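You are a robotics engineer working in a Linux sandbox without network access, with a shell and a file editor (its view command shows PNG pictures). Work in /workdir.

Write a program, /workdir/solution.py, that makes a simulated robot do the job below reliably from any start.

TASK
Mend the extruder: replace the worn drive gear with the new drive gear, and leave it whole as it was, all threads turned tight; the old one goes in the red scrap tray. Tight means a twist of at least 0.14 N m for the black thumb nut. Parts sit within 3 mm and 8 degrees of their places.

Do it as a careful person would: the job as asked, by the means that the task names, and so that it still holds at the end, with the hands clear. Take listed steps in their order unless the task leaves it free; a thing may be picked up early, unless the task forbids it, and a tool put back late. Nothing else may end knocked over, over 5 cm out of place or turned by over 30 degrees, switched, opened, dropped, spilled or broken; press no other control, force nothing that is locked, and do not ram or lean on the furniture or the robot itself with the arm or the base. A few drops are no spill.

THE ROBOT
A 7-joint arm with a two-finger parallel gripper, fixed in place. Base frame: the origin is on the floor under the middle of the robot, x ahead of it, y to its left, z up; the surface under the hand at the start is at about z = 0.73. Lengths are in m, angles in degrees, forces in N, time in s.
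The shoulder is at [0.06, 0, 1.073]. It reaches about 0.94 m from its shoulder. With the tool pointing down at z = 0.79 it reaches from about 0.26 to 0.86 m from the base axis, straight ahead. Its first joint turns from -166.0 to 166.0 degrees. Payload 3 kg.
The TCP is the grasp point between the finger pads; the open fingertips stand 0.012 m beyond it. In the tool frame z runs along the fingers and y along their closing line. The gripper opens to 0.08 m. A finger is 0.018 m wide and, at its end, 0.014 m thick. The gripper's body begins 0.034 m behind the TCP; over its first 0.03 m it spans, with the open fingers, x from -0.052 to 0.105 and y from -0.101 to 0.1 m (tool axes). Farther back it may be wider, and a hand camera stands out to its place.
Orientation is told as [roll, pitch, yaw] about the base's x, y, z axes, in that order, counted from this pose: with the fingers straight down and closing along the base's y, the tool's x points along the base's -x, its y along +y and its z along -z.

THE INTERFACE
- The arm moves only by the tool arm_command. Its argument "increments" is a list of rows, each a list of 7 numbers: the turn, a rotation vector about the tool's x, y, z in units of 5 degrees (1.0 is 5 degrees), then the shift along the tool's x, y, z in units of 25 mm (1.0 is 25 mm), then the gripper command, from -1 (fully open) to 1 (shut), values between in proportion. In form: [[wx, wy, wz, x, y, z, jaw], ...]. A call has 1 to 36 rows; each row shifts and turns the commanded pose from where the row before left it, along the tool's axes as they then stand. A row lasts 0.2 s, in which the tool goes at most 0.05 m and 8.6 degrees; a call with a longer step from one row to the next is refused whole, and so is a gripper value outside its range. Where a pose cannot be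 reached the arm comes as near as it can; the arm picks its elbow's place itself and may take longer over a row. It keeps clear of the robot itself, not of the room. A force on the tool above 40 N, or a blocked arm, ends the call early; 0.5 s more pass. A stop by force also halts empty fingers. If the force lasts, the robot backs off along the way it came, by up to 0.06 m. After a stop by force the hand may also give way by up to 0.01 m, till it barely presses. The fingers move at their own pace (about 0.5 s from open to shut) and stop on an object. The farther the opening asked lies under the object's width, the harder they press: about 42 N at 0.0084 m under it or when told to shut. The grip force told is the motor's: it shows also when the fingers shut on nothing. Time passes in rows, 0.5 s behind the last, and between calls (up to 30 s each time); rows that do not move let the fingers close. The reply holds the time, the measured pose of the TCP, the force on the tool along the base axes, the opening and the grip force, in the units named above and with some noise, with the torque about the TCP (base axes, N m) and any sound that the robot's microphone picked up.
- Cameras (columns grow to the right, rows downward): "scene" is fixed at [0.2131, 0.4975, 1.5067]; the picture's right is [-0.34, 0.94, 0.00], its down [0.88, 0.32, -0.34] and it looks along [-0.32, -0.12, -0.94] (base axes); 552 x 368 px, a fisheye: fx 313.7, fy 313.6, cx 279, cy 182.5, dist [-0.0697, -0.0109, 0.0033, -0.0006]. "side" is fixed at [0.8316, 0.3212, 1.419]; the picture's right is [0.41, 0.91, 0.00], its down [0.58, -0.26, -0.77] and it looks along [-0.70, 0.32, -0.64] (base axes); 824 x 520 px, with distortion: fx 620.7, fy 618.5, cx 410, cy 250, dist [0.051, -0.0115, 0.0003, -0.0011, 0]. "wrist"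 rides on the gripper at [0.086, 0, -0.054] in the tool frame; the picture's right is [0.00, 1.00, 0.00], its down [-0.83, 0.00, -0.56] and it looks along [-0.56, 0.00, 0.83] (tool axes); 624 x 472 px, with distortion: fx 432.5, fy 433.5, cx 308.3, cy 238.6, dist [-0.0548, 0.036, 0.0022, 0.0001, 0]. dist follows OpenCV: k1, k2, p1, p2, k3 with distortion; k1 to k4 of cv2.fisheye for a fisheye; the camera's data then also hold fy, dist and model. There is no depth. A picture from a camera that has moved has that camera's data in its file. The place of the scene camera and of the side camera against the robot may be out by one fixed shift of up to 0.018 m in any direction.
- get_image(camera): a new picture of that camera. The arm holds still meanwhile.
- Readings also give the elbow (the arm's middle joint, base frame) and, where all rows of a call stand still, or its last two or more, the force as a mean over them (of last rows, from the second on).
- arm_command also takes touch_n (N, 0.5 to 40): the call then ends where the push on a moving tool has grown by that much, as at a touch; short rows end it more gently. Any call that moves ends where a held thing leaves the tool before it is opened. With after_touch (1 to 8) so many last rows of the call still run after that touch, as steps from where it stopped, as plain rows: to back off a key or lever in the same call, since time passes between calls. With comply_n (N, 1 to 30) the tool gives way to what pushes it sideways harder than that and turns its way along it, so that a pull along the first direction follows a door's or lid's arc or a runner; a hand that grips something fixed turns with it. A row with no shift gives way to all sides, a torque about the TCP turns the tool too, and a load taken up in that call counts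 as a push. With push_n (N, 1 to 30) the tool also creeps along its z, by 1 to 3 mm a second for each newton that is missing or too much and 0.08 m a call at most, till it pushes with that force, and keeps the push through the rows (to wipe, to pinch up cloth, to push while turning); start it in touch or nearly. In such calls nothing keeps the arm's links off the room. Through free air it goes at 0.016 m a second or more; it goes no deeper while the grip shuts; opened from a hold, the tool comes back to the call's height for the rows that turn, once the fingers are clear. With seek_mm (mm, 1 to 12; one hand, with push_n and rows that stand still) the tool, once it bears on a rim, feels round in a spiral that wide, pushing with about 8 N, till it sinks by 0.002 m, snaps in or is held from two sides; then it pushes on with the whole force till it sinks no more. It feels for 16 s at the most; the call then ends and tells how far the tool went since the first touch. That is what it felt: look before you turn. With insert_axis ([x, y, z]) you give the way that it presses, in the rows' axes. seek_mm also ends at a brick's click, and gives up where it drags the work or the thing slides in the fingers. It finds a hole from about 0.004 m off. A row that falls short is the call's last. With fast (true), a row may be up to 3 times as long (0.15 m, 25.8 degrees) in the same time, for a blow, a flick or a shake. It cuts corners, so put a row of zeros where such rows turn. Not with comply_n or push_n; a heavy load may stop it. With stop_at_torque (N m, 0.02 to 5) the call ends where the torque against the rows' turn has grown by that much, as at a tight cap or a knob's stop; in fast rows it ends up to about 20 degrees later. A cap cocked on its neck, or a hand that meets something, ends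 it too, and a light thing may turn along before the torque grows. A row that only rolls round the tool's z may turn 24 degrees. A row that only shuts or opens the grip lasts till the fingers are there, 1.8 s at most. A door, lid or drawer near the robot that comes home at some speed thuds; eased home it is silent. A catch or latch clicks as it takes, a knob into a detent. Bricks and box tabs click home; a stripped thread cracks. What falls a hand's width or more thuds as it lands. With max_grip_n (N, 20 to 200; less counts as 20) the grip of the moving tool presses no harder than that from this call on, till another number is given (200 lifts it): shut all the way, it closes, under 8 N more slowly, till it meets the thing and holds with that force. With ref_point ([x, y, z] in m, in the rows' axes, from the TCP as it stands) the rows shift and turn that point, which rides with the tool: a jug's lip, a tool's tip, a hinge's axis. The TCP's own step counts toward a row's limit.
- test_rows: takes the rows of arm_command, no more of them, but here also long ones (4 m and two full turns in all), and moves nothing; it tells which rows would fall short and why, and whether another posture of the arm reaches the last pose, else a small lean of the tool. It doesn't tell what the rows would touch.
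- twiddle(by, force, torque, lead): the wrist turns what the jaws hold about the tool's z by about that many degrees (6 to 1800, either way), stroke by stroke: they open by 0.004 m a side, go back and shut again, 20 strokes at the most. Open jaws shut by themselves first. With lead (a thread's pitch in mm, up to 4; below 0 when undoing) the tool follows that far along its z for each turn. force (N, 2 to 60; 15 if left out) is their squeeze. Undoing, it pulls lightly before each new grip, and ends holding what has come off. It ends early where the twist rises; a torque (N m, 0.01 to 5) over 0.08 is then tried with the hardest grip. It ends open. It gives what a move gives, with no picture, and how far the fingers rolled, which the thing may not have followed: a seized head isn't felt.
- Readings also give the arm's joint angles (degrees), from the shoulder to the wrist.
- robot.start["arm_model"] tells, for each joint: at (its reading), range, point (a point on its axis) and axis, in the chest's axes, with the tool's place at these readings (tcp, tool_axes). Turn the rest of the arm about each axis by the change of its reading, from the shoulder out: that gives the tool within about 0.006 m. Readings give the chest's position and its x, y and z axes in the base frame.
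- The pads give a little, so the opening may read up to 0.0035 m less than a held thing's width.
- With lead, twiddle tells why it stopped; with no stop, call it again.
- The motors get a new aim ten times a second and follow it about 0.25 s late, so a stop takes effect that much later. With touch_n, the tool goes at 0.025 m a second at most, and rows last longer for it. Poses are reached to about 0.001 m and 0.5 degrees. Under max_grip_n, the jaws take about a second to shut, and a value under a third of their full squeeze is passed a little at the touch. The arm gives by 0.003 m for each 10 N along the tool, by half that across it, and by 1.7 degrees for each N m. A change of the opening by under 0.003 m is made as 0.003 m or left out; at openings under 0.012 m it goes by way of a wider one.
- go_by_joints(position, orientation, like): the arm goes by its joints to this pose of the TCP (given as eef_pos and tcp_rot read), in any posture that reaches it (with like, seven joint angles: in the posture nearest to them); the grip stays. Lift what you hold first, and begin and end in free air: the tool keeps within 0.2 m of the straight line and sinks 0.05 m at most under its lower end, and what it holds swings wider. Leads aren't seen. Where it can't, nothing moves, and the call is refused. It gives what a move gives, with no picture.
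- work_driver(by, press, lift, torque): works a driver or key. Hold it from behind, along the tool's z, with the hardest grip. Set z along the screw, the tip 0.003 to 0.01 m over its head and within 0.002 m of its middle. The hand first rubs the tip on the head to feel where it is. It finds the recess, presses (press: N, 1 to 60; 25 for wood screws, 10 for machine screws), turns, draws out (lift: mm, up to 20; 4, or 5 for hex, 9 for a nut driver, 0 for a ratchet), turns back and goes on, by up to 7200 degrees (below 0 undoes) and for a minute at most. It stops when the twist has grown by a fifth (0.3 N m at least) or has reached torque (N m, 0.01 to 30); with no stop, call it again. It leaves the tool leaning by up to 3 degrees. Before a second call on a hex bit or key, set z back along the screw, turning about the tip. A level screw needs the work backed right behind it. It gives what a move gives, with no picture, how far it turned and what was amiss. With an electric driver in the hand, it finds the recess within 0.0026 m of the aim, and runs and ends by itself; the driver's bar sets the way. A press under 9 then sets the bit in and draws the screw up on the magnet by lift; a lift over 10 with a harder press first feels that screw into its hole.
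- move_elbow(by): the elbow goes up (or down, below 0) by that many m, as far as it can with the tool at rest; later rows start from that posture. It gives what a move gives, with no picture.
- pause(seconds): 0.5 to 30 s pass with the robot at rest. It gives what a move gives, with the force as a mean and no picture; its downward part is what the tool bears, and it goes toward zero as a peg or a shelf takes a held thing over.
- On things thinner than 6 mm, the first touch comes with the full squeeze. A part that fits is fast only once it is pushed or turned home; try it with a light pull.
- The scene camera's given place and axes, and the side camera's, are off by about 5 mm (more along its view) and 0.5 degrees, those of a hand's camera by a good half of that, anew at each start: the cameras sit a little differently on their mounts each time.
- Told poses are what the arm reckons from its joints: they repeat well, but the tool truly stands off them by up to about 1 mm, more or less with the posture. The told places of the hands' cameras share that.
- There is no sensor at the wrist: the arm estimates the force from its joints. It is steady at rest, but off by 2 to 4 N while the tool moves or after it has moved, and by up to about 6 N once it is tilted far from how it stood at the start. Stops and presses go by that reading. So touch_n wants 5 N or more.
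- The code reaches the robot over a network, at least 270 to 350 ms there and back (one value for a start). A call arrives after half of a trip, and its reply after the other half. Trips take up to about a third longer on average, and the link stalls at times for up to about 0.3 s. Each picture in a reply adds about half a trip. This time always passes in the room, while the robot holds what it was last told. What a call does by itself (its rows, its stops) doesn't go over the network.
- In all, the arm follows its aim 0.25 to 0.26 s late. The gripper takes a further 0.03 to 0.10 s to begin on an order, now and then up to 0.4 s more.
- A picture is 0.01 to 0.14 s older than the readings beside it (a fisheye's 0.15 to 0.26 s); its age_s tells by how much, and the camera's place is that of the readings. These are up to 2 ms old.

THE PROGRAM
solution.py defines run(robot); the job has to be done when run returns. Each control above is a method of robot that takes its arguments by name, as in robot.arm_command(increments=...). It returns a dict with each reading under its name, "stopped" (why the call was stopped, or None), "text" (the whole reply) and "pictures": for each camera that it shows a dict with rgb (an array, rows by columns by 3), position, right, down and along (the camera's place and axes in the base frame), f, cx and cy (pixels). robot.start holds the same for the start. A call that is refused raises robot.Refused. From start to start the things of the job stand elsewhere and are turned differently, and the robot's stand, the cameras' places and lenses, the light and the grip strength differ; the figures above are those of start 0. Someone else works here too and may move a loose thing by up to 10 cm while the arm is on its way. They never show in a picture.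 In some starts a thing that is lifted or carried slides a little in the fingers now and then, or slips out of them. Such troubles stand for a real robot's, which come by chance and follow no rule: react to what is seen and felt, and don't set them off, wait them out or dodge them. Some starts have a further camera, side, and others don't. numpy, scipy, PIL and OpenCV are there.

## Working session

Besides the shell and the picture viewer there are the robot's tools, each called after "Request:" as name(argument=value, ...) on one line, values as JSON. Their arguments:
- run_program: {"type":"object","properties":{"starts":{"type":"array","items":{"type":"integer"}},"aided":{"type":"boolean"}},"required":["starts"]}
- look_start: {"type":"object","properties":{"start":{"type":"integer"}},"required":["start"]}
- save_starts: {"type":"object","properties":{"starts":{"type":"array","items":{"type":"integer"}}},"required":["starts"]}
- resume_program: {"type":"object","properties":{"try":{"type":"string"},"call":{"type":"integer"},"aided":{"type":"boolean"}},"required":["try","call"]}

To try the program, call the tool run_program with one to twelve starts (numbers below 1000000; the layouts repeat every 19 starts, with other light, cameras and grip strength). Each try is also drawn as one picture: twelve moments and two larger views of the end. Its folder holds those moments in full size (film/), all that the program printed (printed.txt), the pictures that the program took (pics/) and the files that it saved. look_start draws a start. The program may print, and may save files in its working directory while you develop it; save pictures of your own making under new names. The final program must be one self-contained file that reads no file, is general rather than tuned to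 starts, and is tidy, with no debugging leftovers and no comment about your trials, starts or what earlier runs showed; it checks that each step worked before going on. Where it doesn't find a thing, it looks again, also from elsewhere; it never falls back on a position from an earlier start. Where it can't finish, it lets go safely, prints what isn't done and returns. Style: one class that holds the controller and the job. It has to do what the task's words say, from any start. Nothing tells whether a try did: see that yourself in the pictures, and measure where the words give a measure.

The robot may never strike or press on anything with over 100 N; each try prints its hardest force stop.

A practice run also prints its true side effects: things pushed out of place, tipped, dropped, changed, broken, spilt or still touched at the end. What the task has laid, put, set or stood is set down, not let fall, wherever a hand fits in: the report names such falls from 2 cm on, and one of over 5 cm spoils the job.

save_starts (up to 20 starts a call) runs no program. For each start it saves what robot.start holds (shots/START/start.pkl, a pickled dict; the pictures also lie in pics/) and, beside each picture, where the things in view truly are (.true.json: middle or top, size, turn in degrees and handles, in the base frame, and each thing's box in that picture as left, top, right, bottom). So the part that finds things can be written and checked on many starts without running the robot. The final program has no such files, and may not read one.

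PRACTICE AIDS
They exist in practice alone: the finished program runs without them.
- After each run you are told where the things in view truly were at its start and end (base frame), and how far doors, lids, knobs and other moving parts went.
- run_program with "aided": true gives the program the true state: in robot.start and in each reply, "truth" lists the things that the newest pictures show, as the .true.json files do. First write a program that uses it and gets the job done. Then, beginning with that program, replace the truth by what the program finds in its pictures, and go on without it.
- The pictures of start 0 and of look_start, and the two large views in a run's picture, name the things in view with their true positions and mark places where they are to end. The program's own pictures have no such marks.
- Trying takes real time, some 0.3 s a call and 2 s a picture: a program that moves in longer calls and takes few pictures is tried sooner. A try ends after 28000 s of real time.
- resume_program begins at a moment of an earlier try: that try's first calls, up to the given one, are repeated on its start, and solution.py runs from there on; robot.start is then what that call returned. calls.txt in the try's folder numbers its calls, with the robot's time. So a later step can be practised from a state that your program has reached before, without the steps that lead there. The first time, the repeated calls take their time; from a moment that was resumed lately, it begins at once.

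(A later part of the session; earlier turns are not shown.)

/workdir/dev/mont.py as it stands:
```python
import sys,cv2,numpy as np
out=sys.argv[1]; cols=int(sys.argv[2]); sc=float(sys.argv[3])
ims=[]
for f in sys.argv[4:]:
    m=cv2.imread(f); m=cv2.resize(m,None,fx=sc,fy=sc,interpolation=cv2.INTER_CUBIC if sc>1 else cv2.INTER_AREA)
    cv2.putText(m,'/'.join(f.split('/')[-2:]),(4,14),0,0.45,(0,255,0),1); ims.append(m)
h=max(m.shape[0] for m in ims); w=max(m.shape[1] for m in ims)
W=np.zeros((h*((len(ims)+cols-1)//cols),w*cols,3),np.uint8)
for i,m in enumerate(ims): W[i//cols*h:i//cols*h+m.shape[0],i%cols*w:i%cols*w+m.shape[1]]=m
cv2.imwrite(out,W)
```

```bash
cd /workdir && sed -n 1,420p solution.py
```

```text
"""Replaces the extruder's worn drive gear, guided by the wrist camera and by touch.

Things are modelled as sets of convex solids and found by fitting their edges to pictures.
Shapes are written in mm; all else is in m and degrees. The extruder's own frame has x along
the cover, y towards the idler and z up from the bench.
"""
from functools import partial
from types import SimpleNamespace

import cv2
import numpy as np
from scipy import ndimage
from scipy.spatial import KDTree
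from scipy.spatial.transform import Rotation

UP = np.array([0., 0., 1.])
DOWN = np.diag([-1., 1., -1.])


# ---------------------------------------------------------------- geometry

def turn(yaw, pitch=0., roll=0.):
    return Rotation.from_euler('xyz', [roll, pitch, yaw], degrees=True).as_matrix()


def wrap(angle):
    return (angle + 180.) % 360. - 180.


def heading(vector):
    return np.degrees(np.arctan2(vector[1], vector[0]))


def distance(a, b):
    return np.linalg.norm(np.subtract(a, b), axis=-1)


def angle_between(a, b):
    return np.degrees(Rotation.from_matrix(a.T @ b).magnitude())


def prism(corners, low, high):
    """A convex solid on anticlockwise corners; one without height is a line on a face."""
    corners, low, high = np.array(corners, float) / 1000, low / 1000, high / 1000
    sides = np.roll(corners, -1, 0) - corners
    lengths = np.linalg.norm(sides, axis=1)
    along = sides / lengths[:, None]
    normals = np.c_[along[:, 1], -along[:, 0], 0 * lengths]
    return SimpleNamespace(
        corners=corners, along=along, marks=np.r_[0, np.cumsum(lengths)], low=low, high=high,
        normals=np.vstack([normals, UP, -UP]), limits=np.r_[(normals[:, :2] * corners).sum(1), high, -low],
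        sharp=(along * np.roll(along, 1, 0)).sum(1) < 0.6)


def block(x0, x1, y0, y1, low, high, radius=0):
    hubs = [(x1 - radius, y1 - radius), (x0 + radius, y1 - radius),
            (x0 + radius, y0 + radius), (x1 - radius, y0 + radius)]
    arc = np.arange(0, 91, 30) if radius else np.zeros(1)
    return prism([(x + radius * np.cos(a), y + radius * np.sin(a))
                  for i, (x, y) in enumerate(hubs) for a in np.radians(90 * i + arc)], low, high)


def disc(radius, low, high, x=0, y=0):
    a = np.linspace(0, 2 * np.pi, 32 if radius > 4 else 16, endpoint=False)
    return prism(np.c_[x + radius * np.cos(a), y + radius * np.sin(a)], low, high)


def rim(solid, spacing):
    """Points spread round a solid, and the side that each lies on."""
    count = max(8, int(solid.marks[-1] / spacing))
    at = (np.arange(count) + 0.5) * solid.marks[-1] / count
    side = np.searchsorted(solid.marks, at) - 1
    return solid.corners[side] + solid.along[side] * (at - solid.marks[side])[:, None], side


def outline(shape, eye, spacing):
    """Points and directions of the edges that face an eye, all in the shape's frame."""
    points, ways = [], []
    for solid in shape:
        facing = solid.normals @ eye > solid.limits
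        walls, height = facing[:-2], solid.high - solid.low
        ring, side = rim(solid, spacing)
        for z, face in ((solid.high, facing[-2] or not height), (solid.low, facing[-1]))[:2 if height else 1]:
            seen = walls[side] | face
            points.append(np.c_[ring, np.full(len(ring), z)][seen])
            ways.append(np.c_[solid.along[side], np.zeros(len(ring))][seen])
        count = round(height / spacing)
        levels = solid.low + (np.arange(count) + 0.5) * height / max(count, 1)
        posts = solid.corners[(walls != np.roll(walls, 1)) | (walls & solid.sharp)]
        points.append(np.c_[np.repeat(posts, count, 0), np.tile(levels, len(posts))])
        ways.append(np.tile(UP, (count * len(posts), 1)))
    return np.vstack(points), np.vstack(ways)


def free_share(points, ends, body, margin):
    """How much of the way from each point to its end lies before a body; 1 where it misses."""
    start = (points - body.t) @ body.R
    way = (ends - body.t) @ body.R - start
    share = np.ones(len(start))
    for solid in body.shape:
        if solid.high > solid.low:
            rate = way @ solid.normals.T
            cut = (solid.limits + margin - start @ solid.normals.T) / np.where(np.abs(rate) < 1e-9, 1e-9, rate)
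            enter = np.where(rate <= -1e-9, cut, 0).max(1, initial=0)
            leave = np.where(rate > -1e-9, cut, 1).min(1, initial=1)
            share = np.where(enter < leave, np.minimum(share, enter), share)
    return share


def surface(body, spacing=0.004):
    """A cloud of points on a body."""
    points = []
    for solid in body.shape:
        ring, middle = rim(solid, spacing)[0], solid.corners.mean(0)
        for z in np.linspace(solid.low, solid.high, 2 + int((solid.high - solid.low) / 0.01)):
            for size in (1, 0.5) if z in (solid.low, solid.high) else (1,):
                points.append(np.c_[middle + (ring - middle) * size, np.full(len(ring), z)])
    return np.vstack(points) @ body.R.T + body.t


def posed(body, R, t):
    return SimpleNamespace(**{**vars(body), 'R': R, 't': np.array(t, float)})


# ---------------------------------------------------------------- the things

STUD_X = 38.6
STUD_TOP = 0.087
FRAME = [
    block(-27.5, 27.5, -27.5, 27.5, 0, 20), block(-43, 43, -7.3, 7.3, 0, 2), block(-20.7, 20.7, -21, 21, 20, 42, 4),
    block(-47, 47, -20.3, 28, 42.3, 47.5), block(-47.2, -29.7, -12, 14, 47, 66.8), block(29.7, 47.2, -12, 14, 47, 66.8),
    block(-30, 23.5, 23, 28, 47, 56), disc(6.5, 47, 55.5, y=15.6),
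    disc(2.5, 67, 86.5, -STUD_X), disc(2.5, 67, 86.5, STUD_X), disc(2.3, 47, 86.6)]
FITTINGS = [block(47, 59, 1, 11, 47, 58), block(-59, -47, 1, 11, 47, 58), block(-45, 45, -9, 9, 0, 12)]
TRAY = [block(-50, 50, 37, 40, 0, 24), block(-50, 50, -40, -37, 0, 24), block(47, 50, -37, 37, 0, 24),
        block(-50, -47, -37, 37, 0, 24), block(-47, 47, -37, 37, 0, 4)]
KNOB = [disc(11.7, 0, 10), disc(10.6, 10, 16.3), disc(2.8, 0, 0)]
NUT = [disc(4.8, 0, 4), disc(9.6, 4, 13.5), disc(2.6, 13.5, 13.5), disc(2.6, 0, 0)]
GEAR = [disc(6.8, 0, 2.3), disc(6.4, 2.3, 8.5), disc(6.8, 8.5, 18.7), disc(2.7, 18.7, 18.7), disc(2.7, 0, 0)]
COVER = [block(-47.7, 47.7, -13, 13, 0, 9, 5)] + [disc(3, z, z, x) for x in (-STUD_X, 0, STUD_X) for z in (0, 9)]

# width: between the jaws; least: under this they have lost it; waist: the height at which they take it;
# tilts: those at which it can rest; across: the hand's yaw against the extruder's when it is put on;
# sure: the least score of a sighting.
KINDS = {
    'knob': dict(shape=KNOB, width=0.023, least=0.012, waist=0.008, tilts=(0, 90, 180),
                 round=True, across=180, sure=0.41),
    'nut': dict(shape=NUT, width=0.019, least=0.0105, waist=0.0105, tilts=(0, 40, 90, 180),
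                round=True, across=90, sure=0.45),
    'cover': dict(shape=COVER, width=0.0255, least=0.021, waist=0.0045, tilts=(0, 16, -16),
                  round=False, across=180, sure=0.45),
    'gear': dict(shape=GEAR, width=0.013, least=0.009, waist=0.0135, tilts=(0, 90, 180),
                 round=True, across=90, sure=0.45),
    'tray': dict(shape=TRAY, waist=0.012, tilts=(0,), round=False, sure=0.4),
}
COLOURS = {
    'yellow': lambda c: c.yellow > 0.25 and c.yellow_beside < 0.25,
    'black': lambda c: c.dark < 0.4 and c.yellow < 0.15,
    'white': lambda c: c.grey > 0.7 and c.bright > 1.1,
    'brass': lambda c: c.yellow > 0.12 and c.bright > 0.85,
    'dull': lambda c: c.dark < 0.7 and c.green < 0.25 and (c.yellow < 0.4 or c.bright < 1.1),
    'red': lambda c: c.red > 0.5,
}


def make_thing(name, kind, colour, state, seat=(0, 0)):
    """A thing is 'on' its stud or shaft, 'loose', 'held' or 'lost'; R and t are its pose."""
    thing = SimpleNamespace(name=name, kind=kind, colour=colour, state=state, fallen=False, R=np.eye(3), t=np.zeros(3),
                            seat=np.array([seat[0], 0, seat[1]]) / 1000, **KINDS[kind])
    thing.cloud = surface(thing)
    return thing


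def waist(thing):
    return thing.t + thing.waist * thing.R[:, 2]


def underside(thing):
    return thing.t[2] + (thing.cloud @ thing.R[2]).min()


def bulk(body):
    """A body along with the small fittings that its outline leaves out."""
    return SimpleNamespace(shape=body.shape + FITTINGS * (body.shape is FRAME), R=body.R, t=body.t)


def overlaps(thing, others):
    """Whether a thing would lie inside another, or just where its twin is."""
    points = thing.cloud @ thing.R.T + thing.t
    return any((free_share(points, points + 1e-4 * UP, bulk(body), -0.002) < 1).mean() > 0.1
               or body.shape is thing.shape and distance(waist(body), waist(thing)) < 0.01 for body in others)


def on_edge(R):
    return bool(abs(R[2, 1]) > 0.9)


def tilt(thing, yaw):
    """How far a thing leans along this heading."""
    axis = thing.R[:, 1] * thing.R[2, 1] if on_edge(thing.R) else thing.R[:, 2]
    return np.degrees(np.arctan2(axis @ turn(yaw)[:, 0], axis[2]))


def bearing(R):
    """The yaw of axes that are either pitched or rolled."""
    return heading(R[:, 0]) if on_edge(R) else heading(R[:, 1]) - 90


def rested(thing, R, place):
    """The thing as it would rest, turned by R, with its waist over a place on a surface."""
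    return posed(thing, R, place - np.r_[thing.waist * R[:2, 2], (thing.cloud @ R[2]).min()])


def resting_turns(thing):
    """All turns in which a thing may rest; of those that look alike, the nearest to its last one."""
    last = bearing(thing.R)
    if thing.round:
        return [turn(last + yaw, lean) for lean in thing.tilts for yaw in (range(0, 360, 15) if lean % 180 else (0,))]
    stances = [(lean, 0) for lean in thing.tilts] + [(0, 90)] * (thing.kind == 'cover')
    return [turn(last + yaw, *stance) for stance in stances for yaw in range(-90, 90, 5)]


# ---------------------------------------------------------------- vision

SECTORS = 12                        # edge directions told apart
CLEAR_ROWS = 340                    # the fingers show below this row
CHANCE = 0.3                        # the score that a wrong outline gets
SLIDING = 0.02, 0.02, 0, 0, 0, 0.2  # the freedom of a body on a level surface


def make_view(picture, fix):
    """A picture without distortion, with its edges sorted by direction."""
    K = np.array([[picture['f'], 0, picture['cx']], [0, picture.get('fy', picture['f']), picture['cy']], [0, 0, 1]])
    rgb = cv2.undistort(np.ascontiguousarray(picture['rgb']), K, np.array(picture.get('dist', np.zeros(5)), float))
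    soft = cv2.GaussianBlur(rgb.astype(np.float32), (0, 0), 0.9)[:CLEAR_ROWS]
    tone = np.log(soft + 30)
    gx, gy = (cv2.Sobel(tone, cv2.CV_32F, dx, 1 - dx, scale=1 / 8) for dx in (1, 0))
    tensor = np.dstack([(gx * gx).mean(2), (gx * gy).mean(2), (gy * gy).mean(2)])
    angles = np.arange(SECTORS, dtype=np.float32) * np.float32(np.pi / SECTORS)
    sectors = [cv2.GaussianBlur(clarity(strength(tensor, np.cos(a), np.sin(a))), (0, 0), 0.8) for a in angles]
    view = SimpleNamespace(
        rgb=rgb, soft=soft, tensor=tensor, sectors=sectors, focus=np.diag(K)[:2], middle=K[:2, 2],
        axes=np.array([picture['right'], picture['down'], picture['along']], float).T,
        position=np.array(picture['position'], float))
    remount(view, fix)
    return view


def remount(view, fix):
    """Corrects a view for the camera's shift and turn on its mount."""
    view.R = view.axes @ Rotation.from_rotvec(fix[3:]).as_matrix()
    view.eye = view.position + view.axes @ fix[:3]


def strength(tensor, nx, ny):
    """The contrast across the normal (nx, ny), less some of that along the edge."""
    across = tensor[..., 0] * nx * nx + 2 * tensor[..., 1] * nx * ny + tensor[..., 2] * ny * ny
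    return np.sqrt(np.maximum(across, 0)) - 0.7 * np.sqrt(np.maximum(tensor[..., 0] + tensor[..., 2] - across, 0))


def clarity(contrast):
    contrast = np.maximum(contrast - 0.005, 0)
    return contrast / (contrast + 0.015)


def project(view, points):
    q = (points - view.eye) @ view.R
    return q[..., :2] / np.maximum(q[..., 2:], 0.01) * view.focus + view.middle


def unproject(view, pixels, z):
    ray = np.insert((pixels - view.middle) / view.focus, 2, 1, axis=-1) @ view.R.T
    return view.eye + ray * (z - view.eye[2]) / np.minimum(ray[..., 2:], -0.05)


def framed(view, pixels):
    return ((pixels > 4) & (pixels < np.array(view.soft.shape[1::-1]) - 5)).all(-1)


def unhidden(view, points, bodies, margin=0.0005):
    seen = np.ones(len(points), bool)
    for body in bodies:
        seen &= free_share(points, view.eye, body, margin) == 1
    return seen


def edges(view, bodies, others=(), step=4):
    """The visible edges of bodies: points, pixels, normals, and the share that is in sight."""
    points, ways = [], []
    for body in bodies:
        p, w = outline(body.shape, (view.eye - body.t) @ body.R, step * distance(view.eye, body.t) / view.focus[0])
        points.append(p @ body.R.T + body.t)
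        ways.append(w @ body.R.T)
    points, ways = np.vstack(points), np.vstack(ways)
    front = unhidden(view, points, bodies, -0.0002)
    points, ways = points[front], ways[front]
    pixels = project(view, points)
    run = project(view, points + 0.001 * ways) - pixels
    normals = run[:, ::-1] * [1, -1] / np.maximum(distance(run, 0), 1e-9)[:, None]
    seen = framed(view, pixels) & unhidden(view, points, others)
    return SimpleNamespace(points=points[seen], pixels=pixels[seen], normals=normals[seen], share=seen.mean())


def match(view, found, reach):
    """The best shift of these edges within reach (px), and how well they then lie on the picture's."""
    total = np.zeros((2 * reach + 1, 2 * reach + 1), np.float32)
    sectors = np.round(heading(found.normals.T) * SECTORS / 180).astype(int) % SECTORS
    for (u, v), sector in zip(np.round(found.pixels).astype(int) - reach, sectors):
        patch = view.sectors[sector][max(v, 0):v + 2 * reach + 1, max(u, 0):u + 2 * reach + 1]
        total[max(-v, 0):, max(-u, 0):][:patch.shape[0], :patch.shape[1]] += patch
    v, u = np.unravel_index(total.argmax(), total.shape)
    return np.array([u, v], float) - reach, total[v, u] / max(len(sectors), 12)


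def nearest_edges(view, pixels, normals, reach):
    """How far along each normal the likeliest edge lies, and how clear it is."""
    steps = np.arange(-reach - 0.5, reach + 0.6, 0.5)
    probes = (pixels[:, None] + normals[:, None] * steps[:, None]).astype(np.float32)
    tensor = cv2.remap(view.tensor, probes, None, cv2.INTER_LINEAR, borderMode=cv2.BORDER_REPLICATE)
    profile = strength(tensor, normals[:, :1], normals[:, 1:])
    before, at, after = profile[:, :-2], profile[:, 1:-1], profile[:, 2:]
    worth = ((at >= before) & (at > after)) * at / (np.abs(at) + 0.03) * np.exp(-0.5 * (steps[1:-1] / reach) ** 2)
    best = np.arange(len(pixels)), worth.argmax(1)
    before, at, after = before[best], at[best], after[best]
    offset = steps[1 + best[1]] + 0.25 * np.clip((before - after) / np.minimum(before - 2 * at + after, -1e-9), -1, 1)
    return offset, clarity(at) * (worth[best] > 0)


def refine(views, bodies, others, freedom, reach=0, fix=None):
    """Moves bodies as one till their edges lie on those in the views, and tells how well they do.

    freedom holds the spread of the shift and of the turn (m, rad; base axes), reach the first
    error in px. Given a fix, the camera's seat on its mount is fitted too, in place.
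    """
    spread = np.r_[freedom, (0.004, 0.004, 0.004, 0.006, 0.006, 0.006) if fix is not None else np.zeros(6)]
    gone = np.zeros(12)
    if fix is not None:
        gone[6:] = fix / spread[6:]
    score = 0.
    for band in (3, 3, 2, 2):
        pivot, rows, offsets, weights = bodies[0].t, [], [], []
        for view in views:
            found = edges(view, bodies, others)
            if len(found.points) < 8:
                continue
            shift = match(view, found, reach)[0] if reach else np.zeros(2)
            offset, weight = nearest_edges(view, found.pixels + shift, found.normals, band)
            q = (found.points - view.eye) @ view.R
            slope = found.normals * view.focus / q[:, 2:]
            slope = np.c_[slope, -(slope * q[:, :2]).sum(1) / q[:, 2]]
            pull = slope @ view.R.T
            rows.append(np.c_[pull, np.cross(found.points - pivot, pull), -slope, -np.cross(q, slope)] * spread)
            offsets.append(offset + found.normals @ shift)
            weights.append(weight)
        if not rows:
            return 0.
        rows, offsets, weights = np.vstack(rows), np.hstack(offsets), np.hstack(weights)
        step = np.zeros(12)
        for width in (1000 if reach else 4, 3, 2, 1.5, 1.2):
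            trust = 0.1 * weights / (1 + ((offsets - rows @ step) / width) ** 2) ** 2
            step = np.linalg.solve(rows.T @ (rows * trust[:, None]) + np.eye(12), rows.T @ (offsets * trust) - gone)
        score = np.mean(weights * np.exp(-0.5 * ((offsets - rows @ step) / 1.2) ** 2))
        gone, step, reach = gone + step, step * spread, reach // 5
        swing = Rotation.from_rotvec(step[3:6]).as_matrix()
        for body in bodies:
            body.R, body.t = swing @ body.R, pivot + step[:3] + swing @ (body.t - pivot)
        if fix is not None:
            fix += step[6:]
            for view in views:
                remount(view, fix)
    return score


def hues(rgb):
    r, g, b = np.moveaxis(rgb, -1, 0)
    return dict(yellow=(g > 0.6 * r) & (r > 0.85 * g) & (b + 6 < 0.66 * g),
                red=(r > 1.35 * g + 10) & (r > 1.35 * b + 10) & (g < 1.25 * b + 14),
                green=(g > 1.25 * r + 8) & (g > 0.85 * b),
                grey=np.ptp(rgb, axis=-1) < 0.36 * rgb.max(-1) + 8)


def busy(view, contrast=0.022):
    return np.sqrt(view.tensor[..., 0] + view.tensor[..., 2]) > contrast


def bare(view):
    """The pixels of the largest plain grey patch."""
    labels, _ = ndimage.label(ndimage.binary_opening(hues(view.soft)['grey'] & ~busy(view), iterations=2))
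    return labels == 1 + np.bincount(labels.ravel(), minlength=2)[1:].argmax()


def silhouette(view, bodies, grow=0):
    mask = np.zeros(view.soft.shape[:2], np.uint8)
    for body in bodies:
        for solid in body.shape:
            corners = np.vstack([np.insert(solid.corners, 2, z, axis=1) for z in (solid.low, solid.high)])
            pixels = np.round(project(view, corners @ body.R.T + body.t)).astype(np.int32)
            cv2.fillConvexPoly(mask, cv2.convexHull(pixels), 1)
    return (cv2.dilate if grow > 0 else cv2.erode)(mask, np.ones((3, 3)), iterations=abs(grow)) > 0


def colours(view, thing, others):
    """The share of each hue on a thing, and how bright its dark and light parts are against the ground."""
    inner = silhouette(view, [thing], -1)
    pixels = np.argwhere(inner)[::1 + inner.sum() // 400]
    points = unproject(view, pixels[:, ::-1], underside(thing) + 0.008)
    inside = view.soft[tuple(pixels[unhidden(view, points, others)].T)]
    around = view.soft[silhouette(view, [thing], 10) & ~silhouette(view, [thing], 4)]
    if len(inside) < 20 or len(around) < 20:
        return None
    dark, bright = np.percentile(inside.max(1), [15, 85]) / (np.median(around.max(1)) + 1)
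    return SimpleNamespace(dark=dark, bright=bright, yellow_beside=hues(around)['yellow'].mean(),
                           **{hue: mask.mean() for hue, mask in hues(inside).items()})


def coloured(views, thing, others):
    """Whether a thing has its own colour in any view that shows it."""
    looks = (colours(view, thing, others) for view in views if edges(view, [thing], others).share > 0.4)
    return any(look and COLOURS[thing.colour](look) for look in looks)
```

```bash
cd /workdir && python dev/mont.py dev/a.png 10 0.28 runs/072_start2041/pics/*_wrist.png; python dev/mont.py dev/b.png 10 0.28 runs/072_start2042/pics/*_wrist.png; python dev/mont.py dev/c.png 10 0.28 runs/072_start2039/pics/*_wrist.png; head -5 runs/072_start2041/calls.txt; for d in runs/060_* runs/072_*; do echo "$d $(ls $d/pics/*_wrist.png | wc -l) $(wc -l < $d/calls.txt)"; done
```

```text
1 2.5 s arm_command
2 2.8 s get_image
3 8.2 s arm_command
4 8.5 s get_image
5 15.3 s arm_command
runs/060_start2026 47 486
runs/060_start2027 42 434
runs/060_start2028 51 470
runs/060_start2029 42 443
runs/060_start2030 42 443
runs/060_start2031 43 439
runs/060_start2032 47 463
runs/060_start2033 46 450
runs/060_start2034 51 474
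runs/060_start2035 42 438
runs/060_start2036 42 454
runs/060_start2037 44 448
runs/072_start2038 43 460
runs/072_start2039 45 457
runs/072_start2040 42 442
runs/072_start2041 60 512
runs/072_start2042 55 486
runs/072_start2043 43 441
runs/072_start2044 42 449
```

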